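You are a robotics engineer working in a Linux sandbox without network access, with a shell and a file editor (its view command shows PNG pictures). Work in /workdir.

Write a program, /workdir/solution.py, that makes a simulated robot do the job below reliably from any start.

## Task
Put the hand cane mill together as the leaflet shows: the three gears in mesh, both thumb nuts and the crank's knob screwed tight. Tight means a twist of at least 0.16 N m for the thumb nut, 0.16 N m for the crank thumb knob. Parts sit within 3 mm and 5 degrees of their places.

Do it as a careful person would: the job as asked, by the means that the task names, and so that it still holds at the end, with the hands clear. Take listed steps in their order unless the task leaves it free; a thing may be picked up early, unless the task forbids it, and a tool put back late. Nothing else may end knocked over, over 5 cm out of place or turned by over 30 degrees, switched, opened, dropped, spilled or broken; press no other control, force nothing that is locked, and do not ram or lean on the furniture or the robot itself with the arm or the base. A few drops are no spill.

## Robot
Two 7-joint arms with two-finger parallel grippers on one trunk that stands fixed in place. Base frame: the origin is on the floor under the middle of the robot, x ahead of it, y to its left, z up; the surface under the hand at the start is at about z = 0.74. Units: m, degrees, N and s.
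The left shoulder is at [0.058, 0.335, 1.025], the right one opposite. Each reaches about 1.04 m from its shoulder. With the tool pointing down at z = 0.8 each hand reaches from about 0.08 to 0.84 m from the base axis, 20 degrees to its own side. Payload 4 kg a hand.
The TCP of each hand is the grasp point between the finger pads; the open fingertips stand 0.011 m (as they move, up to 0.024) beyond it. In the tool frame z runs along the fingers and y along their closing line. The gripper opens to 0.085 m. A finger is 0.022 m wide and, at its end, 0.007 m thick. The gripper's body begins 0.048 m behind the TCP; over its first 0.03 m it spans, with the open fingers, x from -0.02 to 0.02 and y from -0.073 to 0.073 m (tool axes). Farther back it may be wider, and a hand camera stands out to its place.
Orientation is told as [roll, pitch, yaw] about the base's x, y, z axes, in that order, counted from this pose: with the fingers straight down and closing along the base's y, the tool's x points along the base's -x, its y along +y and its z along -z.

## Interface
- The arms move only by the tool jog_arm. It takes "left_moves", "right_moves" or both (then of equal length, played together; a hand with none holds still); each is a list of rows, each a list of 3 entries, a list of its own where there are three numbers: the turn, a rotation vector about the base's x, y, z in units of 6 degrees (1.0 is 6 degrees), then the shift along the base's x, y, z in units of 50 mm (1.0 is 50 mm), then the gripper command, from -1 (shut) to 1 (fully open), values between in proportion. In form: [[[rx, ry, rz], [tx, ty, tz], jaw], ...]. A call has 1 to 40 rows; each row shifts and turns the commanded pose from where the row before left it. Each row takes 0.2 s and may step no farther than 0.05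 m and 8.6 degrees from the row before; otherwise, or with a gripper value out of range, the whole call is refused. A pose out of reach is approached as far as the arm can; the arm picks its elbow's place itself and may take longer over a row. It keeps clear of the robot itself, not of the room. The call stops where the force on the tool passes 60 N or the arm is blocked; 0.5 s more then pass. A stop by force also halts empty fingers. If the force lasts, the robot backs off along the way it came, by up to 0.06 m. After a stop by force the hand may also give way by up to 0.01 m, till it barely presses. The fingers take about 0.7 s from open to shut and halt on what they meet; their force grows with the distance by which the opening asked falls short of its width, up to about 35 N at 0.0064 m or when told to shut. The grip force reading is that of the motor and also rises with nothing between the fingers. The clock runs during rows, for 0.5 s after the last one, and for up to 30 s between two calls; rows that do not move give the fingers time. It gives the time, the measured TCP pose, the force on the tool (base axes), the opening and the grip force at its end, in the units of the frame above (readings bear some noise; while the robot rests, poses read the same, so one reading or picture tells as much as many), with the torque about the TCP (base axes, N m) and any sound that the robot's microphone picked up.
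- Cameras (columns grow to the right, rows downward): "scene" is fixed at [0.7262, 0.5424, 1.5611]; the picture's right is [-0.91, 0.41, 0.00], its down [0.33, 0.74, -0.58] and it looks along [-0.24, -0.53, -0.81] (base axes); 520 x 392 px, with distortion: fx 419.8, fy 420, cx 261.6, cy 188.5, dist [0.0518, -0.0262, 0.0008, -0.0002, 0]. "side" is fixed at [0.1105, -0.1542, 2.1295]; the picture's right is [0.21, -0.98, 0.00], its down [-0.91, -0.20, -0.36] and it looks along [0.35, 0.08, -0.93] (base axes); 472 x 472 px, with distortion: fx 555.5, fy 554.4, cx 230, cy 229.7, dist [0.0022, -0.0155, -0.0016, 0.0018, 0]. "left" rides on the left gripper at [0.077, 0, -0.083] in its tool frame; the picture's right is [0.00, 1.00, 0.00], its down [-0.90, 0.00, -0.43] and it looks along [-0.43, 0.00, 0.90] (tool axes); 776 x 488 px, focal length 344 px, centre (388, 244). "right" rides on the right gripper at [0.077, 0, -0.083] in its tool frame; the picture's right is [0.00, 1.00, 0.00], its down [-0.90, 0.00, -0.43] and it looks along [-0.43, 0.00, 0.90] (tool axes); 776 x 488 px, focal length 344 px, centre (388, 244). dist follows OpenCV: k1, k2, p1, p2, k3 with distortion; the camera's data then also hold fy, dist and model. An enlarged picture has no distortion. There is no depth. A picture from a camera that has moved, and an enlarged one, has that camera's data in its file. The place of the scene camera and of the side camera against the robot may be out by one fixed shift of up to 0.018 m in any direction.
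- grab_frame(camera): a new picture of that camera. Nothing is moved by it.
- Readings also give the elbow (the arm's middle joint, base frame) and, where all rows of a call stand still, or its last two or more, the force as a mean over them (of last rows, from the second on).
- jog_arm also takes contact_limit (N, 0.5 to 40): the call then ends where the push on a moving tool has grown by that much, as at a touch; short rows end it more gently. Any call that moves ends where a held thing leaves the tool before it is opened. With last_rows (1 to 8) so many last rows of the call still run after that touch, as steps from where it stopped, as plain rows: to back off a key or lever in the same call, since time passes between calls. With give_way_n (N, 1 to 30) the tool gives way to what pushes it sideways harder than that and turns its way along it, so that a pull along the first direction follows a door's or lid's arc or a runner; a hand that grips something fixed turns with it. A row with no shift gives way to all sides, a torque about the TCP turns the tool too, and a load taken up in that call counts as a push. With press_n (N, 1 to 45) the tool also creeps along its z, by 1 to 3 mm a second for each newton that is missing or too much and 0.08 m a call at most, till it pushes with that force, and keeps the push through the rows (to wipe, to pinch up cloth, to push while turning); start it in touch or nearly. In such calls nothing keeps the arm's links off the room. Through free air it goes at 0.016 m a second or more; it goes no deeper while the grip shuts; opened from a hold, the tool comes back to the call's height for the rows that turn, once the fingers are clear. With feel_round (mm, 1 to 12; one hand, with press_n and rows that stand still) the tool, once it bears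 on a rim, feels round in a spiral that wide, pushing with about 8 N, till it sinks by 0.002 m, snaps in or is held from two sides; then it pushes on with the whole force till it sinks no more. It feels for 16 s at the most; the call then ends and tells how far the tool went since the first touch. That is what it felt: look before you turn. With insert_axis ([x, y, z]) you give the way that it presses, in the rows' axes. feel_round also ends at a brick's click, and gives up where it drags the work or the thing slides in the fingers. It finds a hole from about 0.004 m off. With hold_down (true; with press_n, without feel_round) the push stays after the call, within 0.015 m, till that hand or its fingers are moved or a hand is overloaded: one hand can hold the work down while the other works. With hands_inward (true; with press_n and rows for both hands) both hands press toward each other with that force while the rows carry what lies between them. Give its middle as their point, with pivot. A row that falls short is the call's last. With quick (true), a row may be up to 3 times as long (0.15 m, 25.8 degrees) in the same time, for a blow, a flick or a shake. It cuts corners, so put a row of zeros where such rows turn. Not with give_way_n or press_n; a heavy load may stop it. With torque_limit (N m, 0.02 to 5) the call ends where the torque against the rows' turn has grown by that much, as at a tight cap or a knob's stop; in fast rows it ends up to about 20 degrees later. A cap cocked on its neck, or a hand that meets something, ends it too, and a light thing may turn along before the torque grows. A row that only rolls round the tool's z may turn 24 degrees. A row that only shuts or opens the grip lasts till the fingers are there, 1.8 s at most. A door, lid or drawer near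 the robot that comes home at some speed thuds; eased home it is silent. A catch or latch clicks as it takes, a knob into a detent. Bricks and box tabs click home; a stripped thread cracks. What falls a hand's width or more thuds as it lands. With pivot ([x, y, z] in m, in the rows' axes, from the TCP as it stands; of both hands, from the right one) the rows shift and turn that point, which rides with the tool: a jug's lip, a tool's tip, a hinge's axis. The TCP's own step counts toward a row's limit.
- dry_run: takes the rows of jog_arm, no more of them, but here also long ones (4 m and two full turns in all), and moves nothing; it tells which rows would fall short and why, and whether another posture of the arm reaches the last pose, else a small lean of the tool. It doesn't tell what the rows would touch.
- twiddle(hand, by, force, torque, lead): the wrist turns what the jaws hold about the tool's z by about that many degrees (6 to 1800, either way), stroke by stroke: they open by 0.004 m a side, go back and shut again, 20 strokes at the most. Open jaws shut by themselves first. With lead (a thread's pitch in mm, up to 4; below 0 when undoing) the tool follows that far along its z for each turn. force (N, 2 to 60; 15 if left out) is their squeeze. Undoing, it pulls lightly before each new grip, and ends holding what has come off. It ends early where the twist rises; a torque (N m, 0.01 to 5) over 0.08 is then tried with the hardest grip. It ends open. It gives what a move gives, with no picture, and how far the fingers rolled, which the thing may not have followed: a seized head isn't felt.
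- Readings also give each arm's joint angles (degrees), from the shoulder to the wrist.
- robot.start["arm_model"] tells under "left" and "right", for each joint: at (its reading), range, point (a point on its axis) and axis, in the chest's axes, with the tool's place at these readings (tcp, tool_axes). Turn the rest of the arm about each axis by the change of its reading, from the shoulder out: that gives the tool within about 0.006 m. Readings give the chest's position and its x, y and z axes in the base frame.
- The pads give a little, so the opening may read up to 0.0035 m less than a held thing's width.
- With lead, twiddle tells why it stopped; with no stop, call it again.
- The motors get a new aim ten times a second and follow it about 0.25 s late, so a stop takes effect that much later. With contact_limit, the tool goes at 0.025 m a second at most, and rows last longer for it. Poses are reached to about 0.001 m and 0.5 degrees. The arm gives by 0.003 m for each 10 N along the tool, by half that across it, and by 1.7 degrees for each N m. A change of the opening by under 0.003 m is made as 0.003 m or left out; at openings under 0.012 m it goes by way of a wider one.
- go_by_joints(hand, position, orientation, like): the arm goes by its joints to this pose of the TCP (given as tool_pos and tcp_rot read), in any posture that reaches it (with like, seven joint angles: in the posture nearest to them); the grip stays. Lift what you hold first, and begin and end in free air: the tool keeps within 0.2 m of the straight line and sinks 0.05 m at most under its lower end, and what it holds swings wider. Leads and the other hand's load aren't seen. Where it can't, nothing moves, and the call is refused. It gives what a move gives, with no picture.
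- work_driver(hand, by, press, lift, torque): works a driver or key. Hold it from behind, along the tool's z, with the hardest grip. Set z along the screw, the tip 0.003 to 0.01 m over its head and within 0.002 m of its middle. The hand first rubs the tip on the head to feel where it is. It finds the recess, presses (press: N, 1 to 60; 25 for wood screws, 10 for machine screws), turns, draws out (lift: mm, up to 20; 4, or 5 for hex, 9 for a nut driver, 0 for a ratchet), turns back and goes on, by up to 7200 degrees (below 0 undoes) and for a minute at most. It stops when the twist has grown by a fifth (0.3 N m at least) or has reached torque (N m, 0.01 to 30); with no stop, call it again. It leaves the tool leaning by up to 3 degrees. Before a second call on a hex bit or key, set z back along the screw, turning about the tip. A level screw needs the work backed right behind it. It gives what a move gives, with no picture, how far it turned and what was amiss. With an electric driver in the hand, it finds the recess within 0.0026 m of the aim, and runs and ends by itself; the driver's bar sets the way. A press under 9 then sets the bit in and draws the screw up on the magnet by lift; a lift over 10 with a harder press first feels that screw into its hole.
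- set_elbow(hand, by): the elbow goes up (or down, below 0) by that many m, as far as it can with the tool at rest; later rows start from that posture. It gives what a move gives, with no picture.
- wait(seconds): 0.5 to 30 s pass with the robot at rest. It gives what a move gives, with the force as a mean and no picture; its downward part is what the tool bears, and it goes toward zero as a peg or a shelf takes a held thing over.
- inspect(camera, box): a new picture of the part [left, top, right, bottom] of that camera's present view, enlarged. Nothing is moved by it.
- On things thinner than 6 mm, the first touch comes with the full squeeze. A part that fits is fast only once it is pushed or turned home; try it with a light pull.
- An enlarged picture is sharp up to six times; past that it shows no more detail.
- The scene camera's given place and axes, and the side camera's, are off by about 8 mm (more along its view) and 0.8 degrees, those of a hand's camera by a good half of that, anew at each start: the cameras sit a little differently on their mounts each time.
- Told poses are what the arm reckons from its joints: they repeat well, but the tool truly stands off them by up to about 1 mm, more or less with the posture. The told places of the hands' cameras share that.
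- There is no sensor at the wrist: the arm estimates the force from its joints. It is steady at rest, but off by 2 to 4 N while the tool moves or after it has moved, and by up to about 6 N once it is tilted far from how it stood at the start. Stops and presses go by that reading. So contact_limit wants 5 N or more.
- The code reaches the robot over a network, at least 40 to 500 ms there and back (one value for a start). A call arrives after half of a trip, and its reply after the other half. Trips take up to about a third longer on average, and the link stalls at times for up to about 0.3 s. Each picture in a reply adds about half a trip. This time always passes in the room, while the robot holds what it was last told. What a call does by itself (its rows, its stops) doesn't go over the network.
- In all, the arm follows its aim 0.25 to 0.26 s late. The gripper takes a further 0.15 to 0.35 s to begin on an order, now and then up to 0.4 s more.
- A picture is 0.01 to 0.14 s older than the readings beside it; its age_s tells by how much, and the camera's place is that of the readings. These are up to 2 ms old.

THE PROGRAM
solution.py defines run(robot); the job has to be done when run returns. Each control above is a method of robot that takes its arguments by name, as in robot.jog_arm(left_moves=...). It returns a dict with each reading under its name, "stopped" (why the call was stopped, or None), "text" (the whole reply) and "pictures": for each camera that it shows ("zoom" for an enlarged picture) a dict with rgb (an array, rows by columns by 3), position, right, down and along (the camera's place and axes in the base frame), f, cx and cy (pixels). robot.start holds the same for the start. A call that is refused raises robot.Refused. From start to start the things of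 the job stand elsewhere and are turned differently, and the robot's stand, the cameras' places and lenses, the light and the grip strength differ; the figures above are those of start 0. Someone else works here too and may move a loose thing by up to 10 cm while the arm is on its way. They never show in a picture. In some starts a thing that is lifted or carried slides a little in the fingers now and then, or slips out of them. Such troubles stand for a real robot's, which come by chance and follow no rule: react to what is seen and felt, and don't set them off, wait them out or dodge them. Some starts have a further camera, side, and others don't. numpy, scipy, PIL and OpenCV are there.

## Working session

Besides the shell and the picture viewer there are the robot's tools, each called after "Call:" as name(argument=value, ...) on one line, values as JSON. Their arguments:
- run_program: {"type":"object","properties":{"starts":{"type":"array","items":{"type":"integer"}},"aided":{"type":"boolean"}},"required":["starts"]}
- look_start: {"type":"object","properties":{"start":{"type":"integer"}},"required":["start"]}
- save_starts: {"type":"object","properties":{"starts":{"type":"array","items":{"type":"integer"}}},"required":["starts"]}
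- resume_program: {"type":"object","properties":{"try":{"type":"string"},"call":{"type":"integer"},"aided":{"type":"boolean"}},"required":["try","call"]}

Start 0 reads:
t: 0.0
left_tool_pos: [0.4978, 0.2179, 1.0629]
left_tcp_rot: [-0.1, -0.1, 0.0]
left_ft_force: [0.0, 0.0, 0.0]
left_moment: [0.0, 0.0, 0.0]
left_gripper_width: 0.0853
left_grip_force: 0.1
left_joint angles: [-22.9, 32.6, -65.5, 77.9, 29.3, 87.5, 140.0]
left_elbow: [0.2598, 0.4249, 1.383]
right_tool_pos: [0.4999, -0.214, 1.0047]
right_tcp_rot: [0.0, 0.0, 0.0]
right_ft_force: [0.0, 0.0, 0.0]
right_moment: [0.0, 0.0, 0.0]
right_gripper_width: 0.0853
right_grip_force: 0.1
right_joint angles: [-17.6, 30.7, -52.0, 85.6, 24.5, 75.7, 143.4]
right_elbow: [0.2579, -0.4009, 1.3889]
chest position: [0.0002, 0.0001, 1.0248]
chest axes: [[1.0, 0.0004, 0.0], [-0.0004, 1.0, 0.0], [0.0, 0.0, 1.0]]
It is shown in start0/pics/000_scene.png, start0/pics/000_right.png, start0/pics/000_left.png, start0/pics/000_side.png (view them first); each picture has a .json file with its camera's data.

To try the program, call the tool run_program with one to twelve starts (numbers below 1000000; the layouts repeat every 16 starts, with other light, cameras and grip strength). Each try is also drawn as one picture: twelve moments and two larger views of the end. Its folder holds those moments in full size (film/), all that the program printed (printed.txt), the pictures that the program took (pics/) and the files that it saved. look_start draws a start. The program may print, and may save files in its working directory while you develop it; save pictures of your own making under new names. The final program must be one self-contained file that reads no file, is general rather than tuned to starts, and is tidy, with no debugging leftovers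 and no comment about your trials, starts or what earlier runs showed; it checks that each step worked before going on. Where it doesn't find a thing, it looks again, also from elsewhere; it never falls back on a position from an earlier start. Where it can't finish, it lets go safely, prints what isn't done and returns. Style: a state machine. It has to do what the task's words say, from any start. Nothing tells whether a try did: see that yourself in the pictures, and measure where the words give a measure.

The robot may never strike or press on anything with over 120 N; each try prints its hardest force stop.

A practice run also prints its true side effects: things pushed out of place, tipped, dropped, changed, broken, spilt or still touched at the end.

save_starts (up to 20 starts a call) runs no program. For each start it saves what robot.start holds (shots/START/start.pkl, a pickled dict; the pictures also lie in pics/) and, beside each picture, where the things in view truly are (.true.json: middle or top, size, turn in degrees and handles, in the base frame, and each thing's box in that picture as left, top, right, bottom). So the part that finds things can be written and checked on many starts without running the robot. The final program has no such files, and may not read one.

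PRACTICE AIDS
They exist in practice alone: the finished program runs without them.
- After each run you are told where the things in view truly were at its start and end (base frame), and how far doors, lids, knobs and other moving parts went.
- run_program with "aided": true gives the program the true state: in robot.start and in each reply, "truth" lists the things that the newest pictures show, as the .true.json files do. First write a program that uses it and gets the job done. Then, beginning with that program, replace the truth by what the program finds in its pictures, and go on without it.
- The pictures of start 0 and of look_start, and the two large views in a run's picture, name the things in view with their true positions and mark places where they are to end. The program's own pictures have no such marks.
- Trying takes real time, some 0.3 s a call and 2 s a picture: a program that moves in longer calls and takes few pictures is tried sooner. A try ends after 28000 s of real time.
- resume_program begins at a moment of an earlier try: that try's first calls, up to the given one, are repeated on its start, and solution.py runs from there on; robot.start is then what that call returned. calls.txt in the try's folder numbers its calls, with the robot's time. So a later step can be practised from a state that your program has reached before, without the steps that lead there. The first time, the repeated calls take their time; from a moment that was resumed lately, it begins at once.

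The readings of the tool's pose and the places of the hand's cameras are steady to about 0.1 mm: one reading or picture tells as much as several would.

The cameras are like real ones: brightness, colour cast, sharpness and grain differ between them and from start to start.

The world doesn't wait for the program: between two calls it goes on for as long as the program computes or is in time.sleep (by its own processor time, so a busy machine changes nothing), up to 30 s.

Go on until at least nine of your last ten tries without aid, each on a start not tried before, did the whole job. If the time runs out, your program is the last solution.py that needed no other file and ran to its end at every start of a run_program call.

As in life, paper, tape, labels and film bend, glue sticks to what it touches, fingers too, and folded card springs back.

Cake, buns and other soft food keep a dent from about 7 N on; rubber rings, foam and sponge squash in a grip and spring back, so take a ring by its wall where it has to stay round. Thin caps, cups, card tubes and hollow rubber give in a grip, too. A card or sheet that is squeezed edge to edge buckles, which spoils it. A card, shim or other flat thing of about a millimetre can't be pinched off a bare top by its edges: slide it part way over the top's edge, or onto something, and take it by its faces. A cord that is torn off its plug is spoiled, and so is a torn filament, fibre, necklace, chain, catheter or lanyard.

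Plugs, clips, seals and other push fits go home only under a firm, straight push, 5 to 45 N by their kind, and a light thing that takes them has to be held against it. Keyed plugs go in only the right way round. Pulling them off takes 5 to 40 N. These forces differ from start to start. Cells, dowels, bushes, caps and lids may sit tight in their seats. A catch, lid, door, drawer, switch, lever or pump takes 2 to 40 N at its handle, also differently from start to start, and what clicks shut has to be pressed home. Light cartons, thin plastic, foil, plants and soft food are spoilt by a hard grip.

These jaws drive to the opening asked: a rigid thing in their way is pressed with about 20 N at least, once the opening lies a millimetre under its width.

```bash
cd /workdir; ls -laR . | head -60; for f in start0/pics/*.json; do echo $f; cat $f; echo; done; nproc; python3 --version
```

```text
.:
total 16
drwxr-xr-x  4 agent agent 4096 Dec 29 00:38 .
drwxr-xr-x 22 root  root  4096 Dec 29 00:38 ..
drwxr-xr-x  2 agent agent 4096 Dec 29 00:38 pics
drwxr-xr-x  3 agent agent 4096 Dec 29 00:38 start0

./pics:
total 8
drwxr-xr-x 2 agent agent 4096 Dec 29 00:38 .
drwxr-xr-x 4 agent agent 4096 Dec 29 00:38 ..

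./start0:
total 12
drwxr-xr-x 3 agent agent 4096 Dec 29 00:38 .
drwxr-xr-x 4 agent agent 4096 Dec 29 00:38 ..
drwxr-xr-x 2 agent agent 4096 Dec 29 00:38 pics

./start0/pics:
total 1728
drwxr-xr-x 2 agent agent   4096 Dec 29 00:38 .
drwxr-xr-x 3 agent agent   4096 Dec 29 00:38 ..
-rw-r--r-- 1 agent agent    197 Jan  1  1970 000_left.json
-rw-r--r-- 1 agent agent 466699 Jan  1  1970 000_left.png
-rw-r--r-- 1 agent agent    198 Jan  1  1970 000_right.json
-rw-r--r-- 1 agent agent 571049 Jan  1  1970 000_right.png
-rw-r--r-- 1 agent agent    276 Jan  1  1970 000_scene.json
-rw-r--r-- 1 agent agent 327904 Jan  1  1970 000_scene.png
-rw-r--r-- 1 agent agent    278 Jan  1  1970 000_side.json
-rw-r--r-- 1 agent agent 371246 Jan  1  1970 000_side.png
start0/pics/000_left.json
{"position": [0.4202, 0.2179, 1.1457], "right": [-0.0009, 1.0, -0.0025], "down": [0.9022, 0.0019, 0.4311], "along": [0.4311, -0.0018, -0.9022], "f": 343.5, "cx": 388.0, "cy": 244.0, "age_s": 0.086}
start0/pics/000_right.json
{"position": [0.4232, -0.2155, 1.0877], "right": [-0.0003, 1.0, -0.0019], "down": [0.9026, 0.0012, 0.4305], "along": [0.4305, -0.0015, -0.9026], "f": 343.5, "cx": 388.0, "cy": 244.0, "age_s": 0.095}
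start0/pics/000_scene.json
{"position": [0.7262, 0.5424, 1.5611], "right": [-0.9127, 0.4086, 0.0], "down": [0.3322, 0.7419, -0.5824], "along": [-0.238, -0.5316, -0.8129], "f": 419.8, "cx": 261.6, "cy": 188.5, "fy": 420.0, "dist": [0.0518, -0.0262, 0.0008, -0.0002, 0], "model": "radial", "age_s": 0.082}
start0/pics/000_side.json
{"position": [0.1105, -0.1542, 2.1295], "right": [0.2115, -0.9774, 0.0], "down": [-0.9128, -0.1975, -0.3576], "along": [0.3495, 0.0756, -0.9339], "f": 555.5, "cx": 230.0, "cy": 229.7, "fy": 554.4, "dist": [0.0022, -0.0155, -0.0016, 0.0018, 0], "model": "radial", "age_s": 0.083}
2
Python 3.13.15
```

View /workdir/start0/pics/000_scene.png

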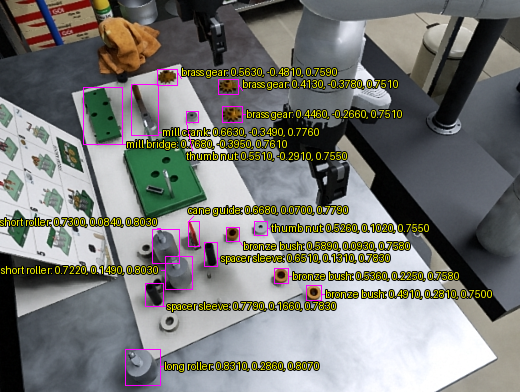

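View /workdir/start0/pics/000_right.png

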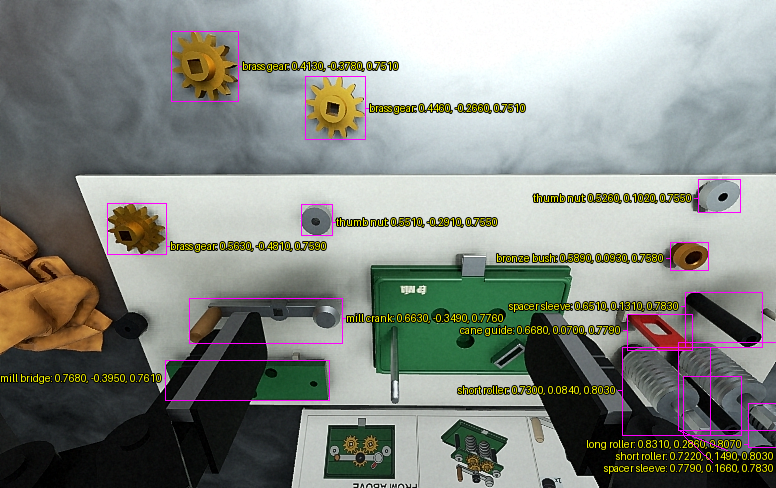

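View /workdir/start0/pics/000_left.png

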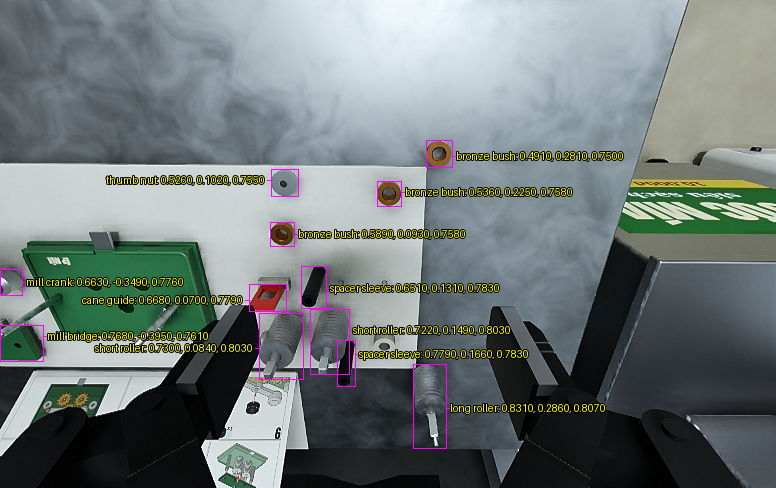

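View /workdir/start0/pics/000_side.png

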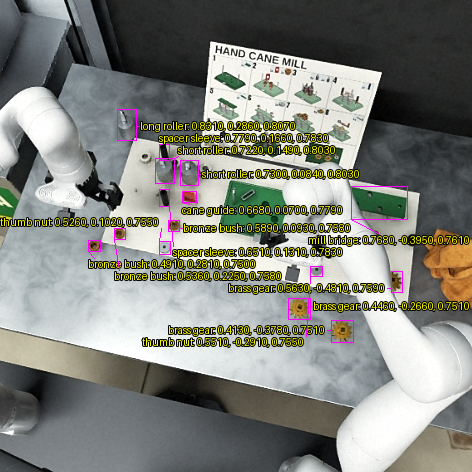

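Call:
save_starts(starts=[0,1,2,3,4,5,6,7,8,9,10,11,12,13,14,15])

```text
shots/0: start.pkl, pics/000_scene.true.json, pics/000_right.true.json, pics/000_left.true.json, pics/000_side.true.json
shots/1: start.pkl, pics/000_scene.true.json, pics/000_right.true.json, pics/000_left.true.json, pics/000_side.true.json
shots/2: start.pkl, pics/000_scene.true.json, pics/000_right.true.json, pics/000_left.true.json, pics/000_side.true.json
shots/3: start.pkl, pics/000_scene.true.json, pics/000_right.true.json, pics/000_left.true.json, pics/000_side.true.json
shots/4: start.pkl, pics/000_scene.true.json, pics/000_right.true.json, pics/000_left.true.json, pics/000_side.true.json
shots/5: start.pkl, pics/000_scene.true.json, pics/000_right.true.json, pics/000_left.true.json, pics/000_side.true.json
shots/6: start.pkl, pics/000_scene.true.json, pics/000_right.true.json, pics/000_left.true.json, pics/000_side.true.json
shots/7: start.pkl, pics/000_scene.true.json, pics/000_right.true.json, pics/000_left.true.json, pics/000_side.true.json
shots/8: start.pkl, pics/000_scene.true.json, pics/000_right.true.json, pics/000_left.true.json, pics/000_side.true.json
shots/9: start.pkl, pics/000_scene.true.json, pics/000_right.true.json, pics/000_left.true.json, pics/000_side.true.json
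shots/10: start.pkl, pics/000_scene.true.json, pics/000_right.true.json, pics/000_left.true.json, pics/000_side.true.json
shots/11: start.pkl, pics/000_scene.true.json, pics/000_right.true.json, pics/000_left.true.json, pics/000_side.true.json
shots/12: start.pkl, pics/000_scene.true.json, pics/000_right.true.json, pics/000_left.true.json, pics/000_side.true.json
shots/13: start.pkl, pics/000_scene.true.json, pics/000_right.true.json, pics/000_left.true.json, pics/000_side.true.json
shots/14: start.pkl, pics/000_scene.true.json, pics/000_right.true.json, pics/000_left.true.json, pics/000_side.true.json
shots/15: start.pkl, pics/000_scene.true.json, pics/000_right.true.json, pics/000_left.true.json, pics/000_side.true.json
```

```bash
cd /workdir; ls shots/0 shots/0/pics; cat shots/0/pics/000_scene.true.json; echo; python3 -c "
import pickle
s=pickle.load(open('shots/0/start.pkl','rb'))
for k,v in s.items():
    if k=='pictures':
        for c,p in v.items(): print(c,{a:(b if a!='rgb' else b.shape) for a,b in p.items()})
    else: print(k,repr(v))
"; pip list 2>/dev/null
```

```text
shots/0:
pics
start.pkl

shots/0/pics:
000_left.json
000_left.png
000_left.true.json
000_right.json
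000_right.png
000_right.true.json
000_scene.json
000_scene.png
000_scene.true.json
000_side.json
000_side.png
000_side.true.json
{"time_s": 0.0, "things": [{"name": "bronze bush", "centre": [0.491, 0.281, 0.75], "size": [0.028, 0.028, 0.02], "yaw": 171.0, "tilt": 0, "foot_top_z": [0.74, 0.759], "box": [306, 285, 321, 300]}, {"name": "long roller", "centre": [0.831, 0.286, 0.807], "size": [0.044, 0.044, 0.134], "yaw": 102.0, "tilt": 0, "foot_top_z": [0.74, 0.874], "box": [125, 349, 160, 385]}, {"name": "brass gear", "centre": [0.446, -0.266, 0.751], "size": [0.054, 0.054, 0.022], "yaw": 167.0, "tilt": 0, "foot_top_z": [0.74, 0.762], "box": [222, 106, 242, 122]}, {"name": "bronze bush", "centre": [0.536, 0.225, 0.758], "size": [0.028, 0.028, 0.02], "yaw": 165.0, "tilt": 0, "foot_top_z": [0.748, 0.767], "box": [274, 268, 288, 283]}, {"name": "short roller", "centre": [0.722, 0.149, 0.803], "size": [0.044, 0.044, 0.11], "yaw": -92.0, "tilt": 0, "foot_top_z": [0.748, 0.858], "box": [165, 256, 192, 289]}, {"name": "brass gear", "centre": [0.413, -0.378, 0.751], "size": [0.054, 0.054, 0.022], "yaw": -174.0, "tilt": 0, "foot_top_z": [0.74, 0.762], "box": [218, 79, 238, 94]}, {"name": "bronze bush", "centre": [0.589, 0.093, 0.758], "size": [0.028, 0.028, 0.02], "yaw": 178.0, "tilt": 0, "foot_top_z": [0.748, 0.767], "box": [226, 227, 239, 241]}, {"name": "short roller", "centre": [0.73, 0.084, 0.803], "size": [0.044, 0.044, 0.11], "yaw": -178.0, "tilt": 0, "foot_top_z": [0.748, 0.858], "box": [152, 229, 179, 263]}, {"name": "brass gear", "centre": [0.563, -0.481, 0.759], "size": [0.054, 0.054, 0.022], "yaw": -90.0, "tilt": 0, "foot_top_z": [0.748, 0.77], "box": [157, 69, 177, 85]}, {"name": "cane guide", "centre": [0.668, 0.07, 0.779], "size": [0.032, 0.006, 0.062], "yaw": -90.0,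 "tilt": 0, "foot_top_z": [0.748, 0.81], "box": [188, 221, 199, 246]}, {"name": "mill bridge", "centre": [0.768, -0.395, 0.761], "size": [0.196, 0.058, 0.01], "yaw": -90.0, "tilt": 0, "foot_top_z": [0.756, 0.766], "box": [83, 87, 122, 144]}, {"name": "spacer sleeve", "centre": [0.779, 0.166, 0.783], "size": [0.018, 0.018, 0.07], "yaw": -54.0, "tilt": 0, "foot_top_z": [0.748, 0.818], "box": [145, 283, 163, 306]}, {"name": "spacer sleeve", "centre": [0.651, 0.131, 0.783], "size": [0.018, 0.018, 0.07], "yaw": -176.0, "tilt": 0, "foot_top_z": [0.748, 0.818], "box": [204, 242, 217, 266]}, {"name": "mill crank", "centre": [0.663, -0.349, 0.776], "size": [0.154, 0.031, 0.056], "yaw": -90.0, "tilt": 0, "foot_top_z": [0.748, 0.804], "box": [131, 84, 158, 135]}, {"name": "thumb nut", "centre": [0.526, 0.102, 0.755], "size": [0.03, 0.03, 0.014], "yaw": 97.0, "tilt": 0, "foot_top_z": [0.748, 0.762], "box": [254, 221, 267, 235]}, {"name": "thumb nut", "centre": [0.551, -0.291, 0.755], "size": [0.03, 0.03, 0.014], "yaw": 53.0, "tilt": 0, "foot_top_z": [0.748, 0.762], "box": [186, 111, 198, 122]}]}
stopped None
text 't: 0.0\nleft_tool_pos: [0.4978, 0.2179, 1.0629]\nleft_tcp_rot: [-0.1, -0.1, 0.0]\nleft_ft_force: [0.0, 0.0, 0.0]\nleft_moment: [0.0, 0.0, 0.0]\nleft_gripper_width: 0.0853\nleft_grip_force: 0.1\nleft_joint angles: [-22.9, 32.6, -65.5, 77.9, 29.3, 87.5, 140.0]\nleft_elbow: [0.2598, 0.4249, 1.383]\nright_tool_pos: [0.4999, -0.214, 1.0047]\nright_tcp_rot: [0.0, 0.0, 0.0]\nright_ft_force: [0.0, 0.0, 0.0]\nright_moment: [0.0, 0.0, 0.0]\nright_gripper_width: 0.0853\nright_grip_force: 0.1\nright_joint angles: [-17.6, 30.7, -52.0, 85.6, 24.5, 75.7, 143.4]\nright_elbow: [0.2579, -0.4009, 1.3889]\nchest position: [0.0002, 0.0001, 1.0248]\nchest axes: [[1.0, 0.0004, 0.0], [-0.0004, 1.0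, 0.0], [0.0, 0.0, 1.0]]'
t 0.0
left_tool_pos [0.4978, 0.2179, 1.0629]
left_tcp_rot [-0.1, -0.1, 0.0]
left_ft_force [0.0, 0.0, 0.0]
left_moment [0.0, 0.0, 0.0]
left_gripper_width 0.0853
left_grip_force 0.1
left_joint angles [-22.9, 32.6, -65.5, 77.9, 29.3, 87.5, 140.0]
left_elbow [0.2598, 0.4249, 1.383]
right_tool_pos [0.4999, -0.214, 1.0047]
right_tcp_rot [0.0, 0.0, 0.0]
right_ft_force [0.0, 0.0, 0.0]
right_moment [0.0, 0.0, 0.0]
right_gripper_width 0.0853
right_grip_force 0.1
right_joint angles [-17.6, 30.7, -52.0, 85.6, 24.5, 75.7, 143.4]
right_elbow [0.2579, -0.4009, 1.3889]
chest position [0.0002, 0.0001, 1.0248]
chest axes [[1.0, 0.0004, 0.0], [-0.0004, 1.0, 0.0], [0.0, 0.0, 1.0]]
scene {'position': array([0.7262, 0.5424, 1.5611]), 'right': array([-0.9127,  0.4086,  0.    ]), 'down': array([ 0.3322,  0.7419, -0.5824]), 'along': array([-0.238 , -0.5316, -0.8129]), 'f': 419.8, 'cx': 261.6, 'cy': 188.5, 'fy': 420.0, 'dist': array([ 0.0518, -0.0262,  0.0008, -0.0002,  0.    ]), 'model': 'radial', 'age_s': 0.082, 'rgb': (392, 520, 3)}
right {'position': array([ 0.4232, -0.2155,  1.0877]), 'right': array([-3.0e-04,  1.0e+00, -1.9e-03]), 'down': array([0.9026, 0.0012, 0.4305]), 'along': array([ 0.4305, -0.0015, -0.9026]), 'f': 343.5, 'cx': 388.0, 'cy': 244.0, 'age_s': 0.095, 'rgb': (488, 776, 3)}
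left {'position': array([0.4202, 0.2179, 1.1457]), 'right': array([-9.0e-04,  1.0e+00, -2.5e-03]), 'down': array([0.9022, 0.0019, 0.4311]), 'along': array([ 0.4311, -0.0018, -0.9022]), 'f': 343.5, 'cx': 388.0, 'cy': 244.0, 'age_s': 0.086, 'rgb': (488, 776, 3)}
side {'position': array([ 0.1105, -0.1542,  2.1295]), 'right': array([ 0.2115, -0.9774,  0.    ]), 'down': array([-0.9128, -0.1975, -0.3576]), 'along': array([ 0.3495,  0.0756, -0.9339]), 'f': 555.5, 'cx': 230.0, 'cy': 229.7, 'fy': 554.4, 'dist': array([ 0.0022, -0.0155, -0.0016,  0.0018,  0.    ]), 'model': 'radial', 'age_s': 0.083, 'rgb': (472, 472, 3)}
arm_model {'left': {'at': [-22.92, 32.56, -65.49, 77.9, 29.35, 87.52, 140.0], 'range': [[-175.0, 175.0], [-126.0, 126.0], [-175.0, 175.0], [2.0, 145.0], [-175.0, 175.0], [-117.0, 117.0], [-175.0, 175.0]], 'point': [[0.06, 0.33, -0.1284], [0.0579, 0.3349, 0.0], [0.1597, 0.3849, 0.1773], [0.2605, 0.4247, 0.3577], [0.4166, 0.2864, 0.3522], [0.4975, 0.2183, 0.3478], [0.4976, 0.218, 0.1803]], 'axis': [[0.0, 0.0, -1.0], [-0.3894, 0.9211, 0.0], [0.4957, 0.2096, 0.8428], [0.5447, 0.6808, -0.4897], [0.7653, -0.6423, -0.0416], [0.6429, 0.766, 0.0], [0.0013, -0.001, -1.0]], 'slides': [False, False, False, False, False, False, False], 'tcp': [0.4978, 0.2178, 0.0383], 'tool_axes': [[-1.0, 0.0002, -0.0013], [0.0002, 1.0, -0.001], [0.0013, -0.001, -1.0]]}, 'right': {'at': [-17.56, 30.67, -51.96, 85.59, 24.52, 75.68, 143.39], 'range': [[-175.0, 175.0], [-126.0, 126.0], [-175.0, 175.0], [2.0, 145.0], [-175.0, 175.0], [-117.0, 117.0], [-175.0, 175.0]], 'point': [[0.06, -0.33, -0.1284], [0.0584, -0.3351, 0.0], [0.1588, -0.3736, 0.181], [0.2581, -0.4009, 0.3645], [0.4174, -0.2755, 0.3155], [0.4997, -0.2142, 0.2893], [0.4997, -0.2141, 0.1219]], 'axis': [[0.0, 0.0, 1.0], [0.3017, 0.9534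, 0.0], [-0.4863, 0.1539, -0.8601], [-0.4599, 0.7919, 0.4017], [-0.7782, -0.5774, 0.2472], [-0.596, 0.803, -0.0005], [-0.0004, 0.0004, 1.0]], 'slides': [False, False, False, False, False, False, False], 'tcp': [0.4997, -0.2142, -0.0202], 'tool_axes': [[-1.0, 0.0004, -0.0004], [0.0004, 1.0, -0.0004], [0.0004, -0.0004, -1.0]]}}
```

```bash
cd /workdir; python3 -m pip list 2>/dev/null; python3 -c "
import cv2,scipy,numpy,PIL;print(cv2.__version__,scipy.__version__,numpy.__version__,PIL.__version__)"; free -g; which gcc g++; python3 -c "
import pickle,json,glob
import numpy as np
for i in range(16):
    s=pickle.load(open(f'shots/{i}/start.pkl','rb'))
    T={}
    for f in glob.glob(f'shots/{i}/pics/*.true.json'):
        for t in json.load(open(f))['things']:
            T[(t['name'],tuple(t['centre']))]=t
    print('---',i,s['left_tool_pos'],s['right_tool_pos'],s['left_tcp_rot'],s['right_tcp_rot'],s['chest position'],list(s['pictures']))
    for k in sorted(T): t=T[k]; print('  ',t['name'],t['centre'],t['size'],t['yaw'],t['tilt'],t['foot_top_z'],{a:b for a,b in t.items() if a not in ('name','centre','size','yaw','tilt','foot_top_z','box')} or '')
" > truth_all.txt; head -75 truth_all.txt; grep -- --- truth_all.txt
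```

```text
4.12.0 1.16.1 2.3.5 12.3.0
               total        used        free      shared  buff/cache   available
Mem:               3           0           3           0           0           3
Swap:              0           0           0
--- 0 [0.4978, 0.2179, 1.0629] [0.4999, -0.214, 1.0047] [-0.1, -0.1, 0.0] [0.0, 0.0, 0.0] [0.0002, 0.0001, 1.0248] ['scene', 'right', 'left', 'side']
   brass gear [0.413, -0.378, 0.751] [0.054, 0.054, 0.022] -174.0 0 [0.74, 0.762] 
   brass gear [0.446, -0.266, 0.751] [0.054, 0.054, 0.022] 167.0 0 [0.74, 0.762] 
   brass gear [0.563, -0.481, 0.759] [0.054, 0.054, 0.022] -90.0 0 [0.748, 0.77] 
   bronze bush [0.491, 0.281, 0.75] [0.028, 0.028, 0.02] 171.0 0 [0.74, 0.759] 
   bronze bush [0.536, 0.225, 0.758] [0.028, 0.028, 0.02] 165.0 0 [0.748, 0.767] 
   bronze bush [0.589, 0.093, 0.758] [0.028, 0.028, 0.02] 178.0 0 [0.748, 0.767] 
   cane guide [0.668, 0.07, 0.779] [0.032, 0.006, 0.062] -90.0 0 [0.748, 0.81] 
   long roller [0.831, 0.286, 0.807] [0.044, 0.044, 0.134] 102.0 0 [0.74, 0.874] 
   mill bridge [0.768, -0.395, 0.761] [0.196, 0.058, 0.01] -90.0 0 [0.756, 0.766] 
   mill crank [0.663, -0.349, 0.776] [0.154, 0.031, 0.056] -90.0 0 [0.748, 0.804] 
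   short roller [0.722, 0.149, 0.803] [0.044, 0.044, 0.11] -92.0 0 [0.748, 0.858] 
   short roller [0.73, 0.084, 0.803] [0.044, 0.044, 0.11] -178.0 0 [0.748, 0.858] 
   spacer sleeve [0.651, 0.131, 0.783] [0.018, 0.018, 0.07] -176.0 0 [0.748, 0.818] 
   spacer sleeve [0.779, 0.166, 0.783] [0.018, 0.018, 0.07] -54.0 0 [0.748, 0.818] 
   thumb nut [0.526, 0.102, 0.755] [0.03, 0.03, 0.014] 97.0 0 [0.748, 0.762] 
   thumb nut [0.551, -0.291, 0.755] [0.03, 0.03, 0.014] 53.0 0 [0.748, 0.762] 
--- 1 [0.5551, 0.3473, 0.9966] [0.4383, -0.1401, 1.0721] [0.0, -0.1, 0.0] [0.0, -0.1, 0.0] [0.0001, 0.0001, 1.0248] ['scene', 'right', 'left', 'side']
   brass gear [0.433, -0.317, 0.751] [0.054, 0.054, 0.022] 162.0 0 [0.74, 0.762] 
   brass gear [0.605, -0.369, 0.759] [0.054, 0.054, 0.022] 55.0 0 [0.748, 0.77] 
   brass gear [0.676, -0.516, 0.759] [0.054, 0.054, 0.022] 7.0 0 [0.748, 0.77] 
   bronze bush [0.52, -0.091, 0.75] [0.028, 0.028, 0.02] -15.0 180 [0.74, 0.76] 
   bronze bush [0.542, 0.147, 0.75] [0.028, 0.028, 0.02] -164.0 0 [0.74, 0.759] 
   bronze bush [0.626, 0.191, 0.758] [0.028, 0.028, 0.02] 8.0 0 [0.748, 0.767] 
   cane guide [0.718, 0.07, 0.779] [0.032, 0.006, 0.062] -90.0 0 [0.748, 0.81] 
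   long roller [0.888, 0.269, 0.807] [0.044, 0.044, 0.134] 136.0 0 [0.74, 0.874] 
   mill bridge [0.818, -0.395, 0.761] [0.196, 0.058, 0.01] -90.0 0 [0.756, 0.766] 
   mill crank [0.707, -0.329, 0.776] [0.154, 0.031, 0.056] -77.0 0 [0.748, 0.804] 
   short roller [0.722, 0.138, 0.803] [0.044, 0.044, 0.11] -106.0 0 [0.748, 0.858] 
   short roller [0.84, 0.012, 0.803] [0.044, 0.044, 0.11] 93.0 0 [0.748, 0.858] 
   spacer sleeve [0.696, 0.248, 0.783] [0.018, 0.018, 0.07] -4.0 0 [0.748, 0.818] 
   spacer sleeve [0.738, 0.262, 0.783] [0.018, 0.018, 0.07] -73.0 0 [0.748, 0.818] 
   thumb nut [0.445, -0.241, 0.747] [0.03, 0.03, 0.014] 63.0 0 [0.74, 0.754] 
   thumb nut [0.547, 0.0, 0.749] [0.03, 0.03, 0.014] -172.0 13 [0.738, 0.759] 
--- 2 [0.5068, 0.1971, 0.9951] [0.4872, -0.2416, 1.0087] [0.2, 0.1, -0.1] [0.0, -0.1, 0.0] [0.0002, 0.0, 1.025] ['scene', 'right', 'left', 'side']
   brass gear [0.388, -0.333, 0.751] [0.054, 0.054, 0.022] 14.0 0 [0.74, 0.762] 
   brass gear [0.489, -0.451, 0.759] [0.054, 0.054, 0.022] 162.0 0 [0.748, 0.77] 
   brass gear [0.545, -0.546, 0.759] [0.054, 0.054, 0.022] -95.0 0 [0.748, 0.77] 
   bronze bush [0.357, 0.081, 0.75] [0.028, 0.028, 0.02] 107.0 0 [0.74, 0.759] 
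   bronze bush [0.442, 0.18, 0.75] [0.028, 0.028, 0.02] 113.0 0 [0.74, 0.759] 
   bronze bush [0.488, 0.006, 0.758] [0.028, 0.028, 0.02] -136.0 0 [0.748, 0.767] 
   cane guide [0.618, 0.02, 0.779] [0.032, 0.006, 0.062] -90.0 0 [0.748, 0.81] 
   long roller [0.601, 0.083, 0.77] [0.044, 0.044, 0.134] 99.0 90 [0.745, 0.795] 
   mill bridge [0.718, -0.445, 0.761] [0.196, 0.058, 0.01] -90.0 0 [0.756, 0.766] 
   mill crank [0.613, -0.399, 0.776] [0.154, 0.031, 0.056] -90.0 0 [0.748, 0.804] 
   short roller [0.674, 0.198, 0.803] [0.044, 0.044, 0.11] -90.0 0 [0.748, 0.858] 
   short roller [0.745, -0.234, 0.803] [0.044, 0.044, 0.11] -138.0 0 [0.748, 0.858] 
   spacer sleeve [0.58, 0.207, 0.783] [0.018, 0.018, 0.07] 155.0 0 [0.748, 0.818] 
   spacer sleeve [0.628, 0.209, 0.783] [0.018, 0.018, 0.07] -71.0 0 [0.748, 0.818] 
   thumb nut [0.438, -0.187, 0.747] [0.03, 0.03, 0.014] -140.0 0 [0.74, 0.754] 
   thumb nut [0.441, -0.111, 0.747] [0.03, 0.03, 0.014] -96.0 0 [0.74, 0.754] 
--- 3 [0.4113, 0.2062, 1.0855] [0.5114, -0.1825, 1.0331] [-0.1, -0.1, -0.1] [0.1, -0.1, 0.1] [-0.0, 0.0001, 1.0248] ['scene', 'right', 'left', 'side']
   brass gear [0.43, -0.041, 0.751] [0.054, 0.054, 0.022] -25.0 0 [0.74, 0.762] 
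   brass gear [0.535, -0.457, 0.759] [0.054, 0.054, 0.022] -99.0 0 [0.748, 0.77] 
   brass gear [0.544, -0.363, 0.759] [0.054, 0.054, 0.022] 171.0 0 [0.748, 0.77] 
   bronze bush [0.402, 0.164, 0.75] [0.028, 0.028, 0.02] 120.0 0 [0.74, 0.759] 
   bronze bush [0.439, 0.043, 0.75] [0.028, 0.028, 0.02] -139.0 0 [0.74, 0.759] 
   bronze bush [0.528, 0.177, 0.758] [0.028, 0.028, 0.02] 101.0 0 [0.748, 0.767] 
   cane guide [0.618, 0.07, 0.779] [0.032, 0.006, 0.062] -90.0 0 [0.748, 0.81] 
   long roller [0.85, 0.159, 0.807] [0.044, 0.044, 0.134] -122.0 0 [0.74, 0.874] 
   mill bridge [0.718, -0.395, 0.761] [0.196, 0.058, 0.01] -90.0 0 [0.756, 0.766] 
   mill crank [0.593, -0.271, 0.776] [0.154, 0.031, 0.056] -176.0 0 [0.748, 0.804] 
   short roller [0.679, 0.131, 0.77] [0.044, 0.044, 0.11] -156.0 90 [0.739, 0.801] 
   short roller [0.686, 0.245, 0.803] [0.044, 0.044, 0.11] 2.0 0 [0.748, 0.858] 
   spacer sleeve [0.64, 0.159, 0.783] [0.018, 0.018, 0.07] 146.0 0 [0.748, 0.818] 
   spacer sleeve [0.761, 0.141, 0.783] [0.018, 0.018, 0.07] 152.0 0 [0.748, 0.818] 
   thumb nut [0.447, -0.164, 0.749] [0.03, 0.03, 0.014] -150.0 13 [0.737, 0.76] 
   thumb nut [0.548, 0.04, 0.755] [0.03, 0.03, 0.014] -35.0 0 [0.748, 0.762] 
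--- 4 [0.5311, 0.2741, 1.0301] [0.4319, -0.1575, 1.0973] [0.0, 0.0, 0.0] [0.0, -0.1, 0.1] [0.0, -0.0, 1.0248] ['scene', 'right', 'left', 'side']
   brass gear [0.417, -0.417, 0.751] [0.054, 0.054, 0.022] 158.0 0 [0.74, 0.762] 
   brass gear [0.477, -0.21, 0.759] [0.054, 0.054, 0.022] -16.0 0 [0.748, 0.77] 
   brass gear [0.536, -0.523, 0.759] [0.054, 0.054, 0.022] 155.0 0 [0.748, 0.77] 
   bronze bush [0.337, 0.132, 0.75] [0.028, 0.028, 0.02] 36.0 0 [0.74, 0.759] 
   bronze bush [0.393, 0.117, 0.75] [0.028, 0.028, 0.02] -69.0 0 [0.74, 0.759] 
   bronze bush [0.507, -0.041, 0.758] [0.028, 0.028, 0.02] 92.0 0 [0.748, 0.767] 
--- 0 [0.4978, 0.2179, 1.0629] [0.4999, -0.214, 1.0047] [-0.1, -0.1, 0.0] [0.0, 0.0, 0.0] [0.0002, 0.0001, 1.0248] ['scene', 'right', 'left', 'side']
--- 1 [0.5551, 0.3473, 0.9966] [0.4383, -0.1401, 1.0721] [0.0, -0.1, 0.0] [0.0, -0.1, 0.0] [0.0001, 0.0001, 1.0248] ['scene', 'right', 'left', 'side']
--- 2 [0.5068, 0.1971, 0.9951] [0.4872, -0.2416, 1.0087] [0.2, 0.1, -0.1] [0.0, -0.1, 0.0] [0.0002, 0.0, 1.025] ['scene', 'right', 'left', 'side']
--- 3 [0.4113, 0.2062, 1.0855] [0.5114, -0.1825, 1.0331] [-0.1, -0.1, -0.1] [0.1, -0.1, 0.1] [-0.0, 0.0001, 1.0248] ['scene', 'right', 'left', 'side']
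--- 4 [0.5311, 0.2741, 1.0301] [0.4319, -0.1575, 1.0973] [0.0, 0.0, 0.0] [0.0, -0.1, 0.1] [0.0, -0.0, 1.0248] ['scene', 'right', 'left', 'side']
--- 5 [0.5347, 0.2988, 1.0039] [0.4307, -0.1606, 1.0847] [-0.1, 0.1, -0.1] [0.0, -0.1, 0.0] [-0.0001, -0.0002, 1.0249] ['scene', 'right', 'left', 'side']
--- 6 [0.4904, 0.2343, 1.0451] [0.502, -0.2096, 1.032] [-0.1, -0.1, 0.0] [0.1, -0.1, 0.1] [-0.0, -0.0001, 1.0248] ['scene', 'right', 'left', 'side']
--- 7 [0.4508, 0.092, 1.0545] [0.4715, -0.2702, 1.0713] [0.0, 0.0, 0.1] [0.0, 0.0, 0.0] [-0.0, -0.0001, 1.0246] ['scene', 'right', 'left', 'side']
--- 8 [0.4323, 0.157, 1.0907] [0.4305, -0.1621, 1.0884] [0.0, 0.0, 0.0] [0.0, 0.0, 0.0] [0.0001, -0.0, 1.0248] ['scene', 'right', 'left', 'side']
--- 9 [0.5101, 0.1875, 1.0389] [0.5168, -0.1681, 1.0347] [0.0, 0.1, 0.0] [0.2, 0.0, 0.1] [-0.0001, -0.0, 1.0248] ['scene', 'right', 'left', 'side']
--- 10 [0.4909, 0.233, 1.0033] [0.5289, -0.1231, 1.011] [0.0, -0.1, 0.0] [0.0, 0.0, 0.1] [0.0001, 0.0, 1.0247] ['scene', 'right', 'left', 'side']
--- 11 [0.4767, 0.26, 1.0031] [0.5176, -0.1651, 1.0243] [0.0, 0.1, -0.1] [0.0, 0.0, 0.0] [0.0001, 0.0001, 1.0248] ['scene', 'right', 'left', 'side']
--- 12 [0.4231, 0.18, 1.0789] [0.4335, -0.1533, 1.0987] [-0.1, 0.1, 0.1] [0.0, 0.0, 0.0] [-0.0, -0.0, 1.0246] ['scene', 'right', 'left', 'side']
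--- 13 [0.5073, 0.195, 1.0447] [0.4858, -0.2442, 1.0724] [0.0, 0.0, 0.0] [0.1, -0.1, 0.0] [-0.0001, 0.0001, 1.0249] ['scene', 'right', 'left', 'side']
--- 14 [0.5099, 0.187, 1.0384] [0.5125, -0.1803, 1.0224] [-0.1, 0.0, -0.1] [-0.1, 0.0, 0.0] [-0.0, -0.0001, 1.0248] ['scene', 'right', 'left', 'side']
--- 15 [0.5075, 0.2795, 1.0189] [0.4532, -0.0775, 1.0865] [0.0, 0.0, 0.0] [0.0, 0.0, 0.0] [0.0001, 0.0, 1.0248] ['scene', 'right', 'left', 'side']which: no gcc in (/usr/local/sbin:/usr/local/bin:/usr/sbin:/usr/bin:/sbin:/bin)
which: no g++ in (/usr/local/sbin:/usr/local/bin:/usr/sbin:/usr/bin:/sbin:/bin)
```

```bash
cd /workdir; python3 -c "
from PIL import Image
for cam,w,h in (('scene',520,392),('side',472,472)):
    M=Image.new('RGB',(w*4,h*4))
    for i in range(16):
        M.paste(Image.open(f'shots/{i}/pics/000_{cam}.png'),((i%4)*w,(i//4)*h))
    M.save(f'/tmp/m_{cam}.png')
"
```

```text
(no output)
```

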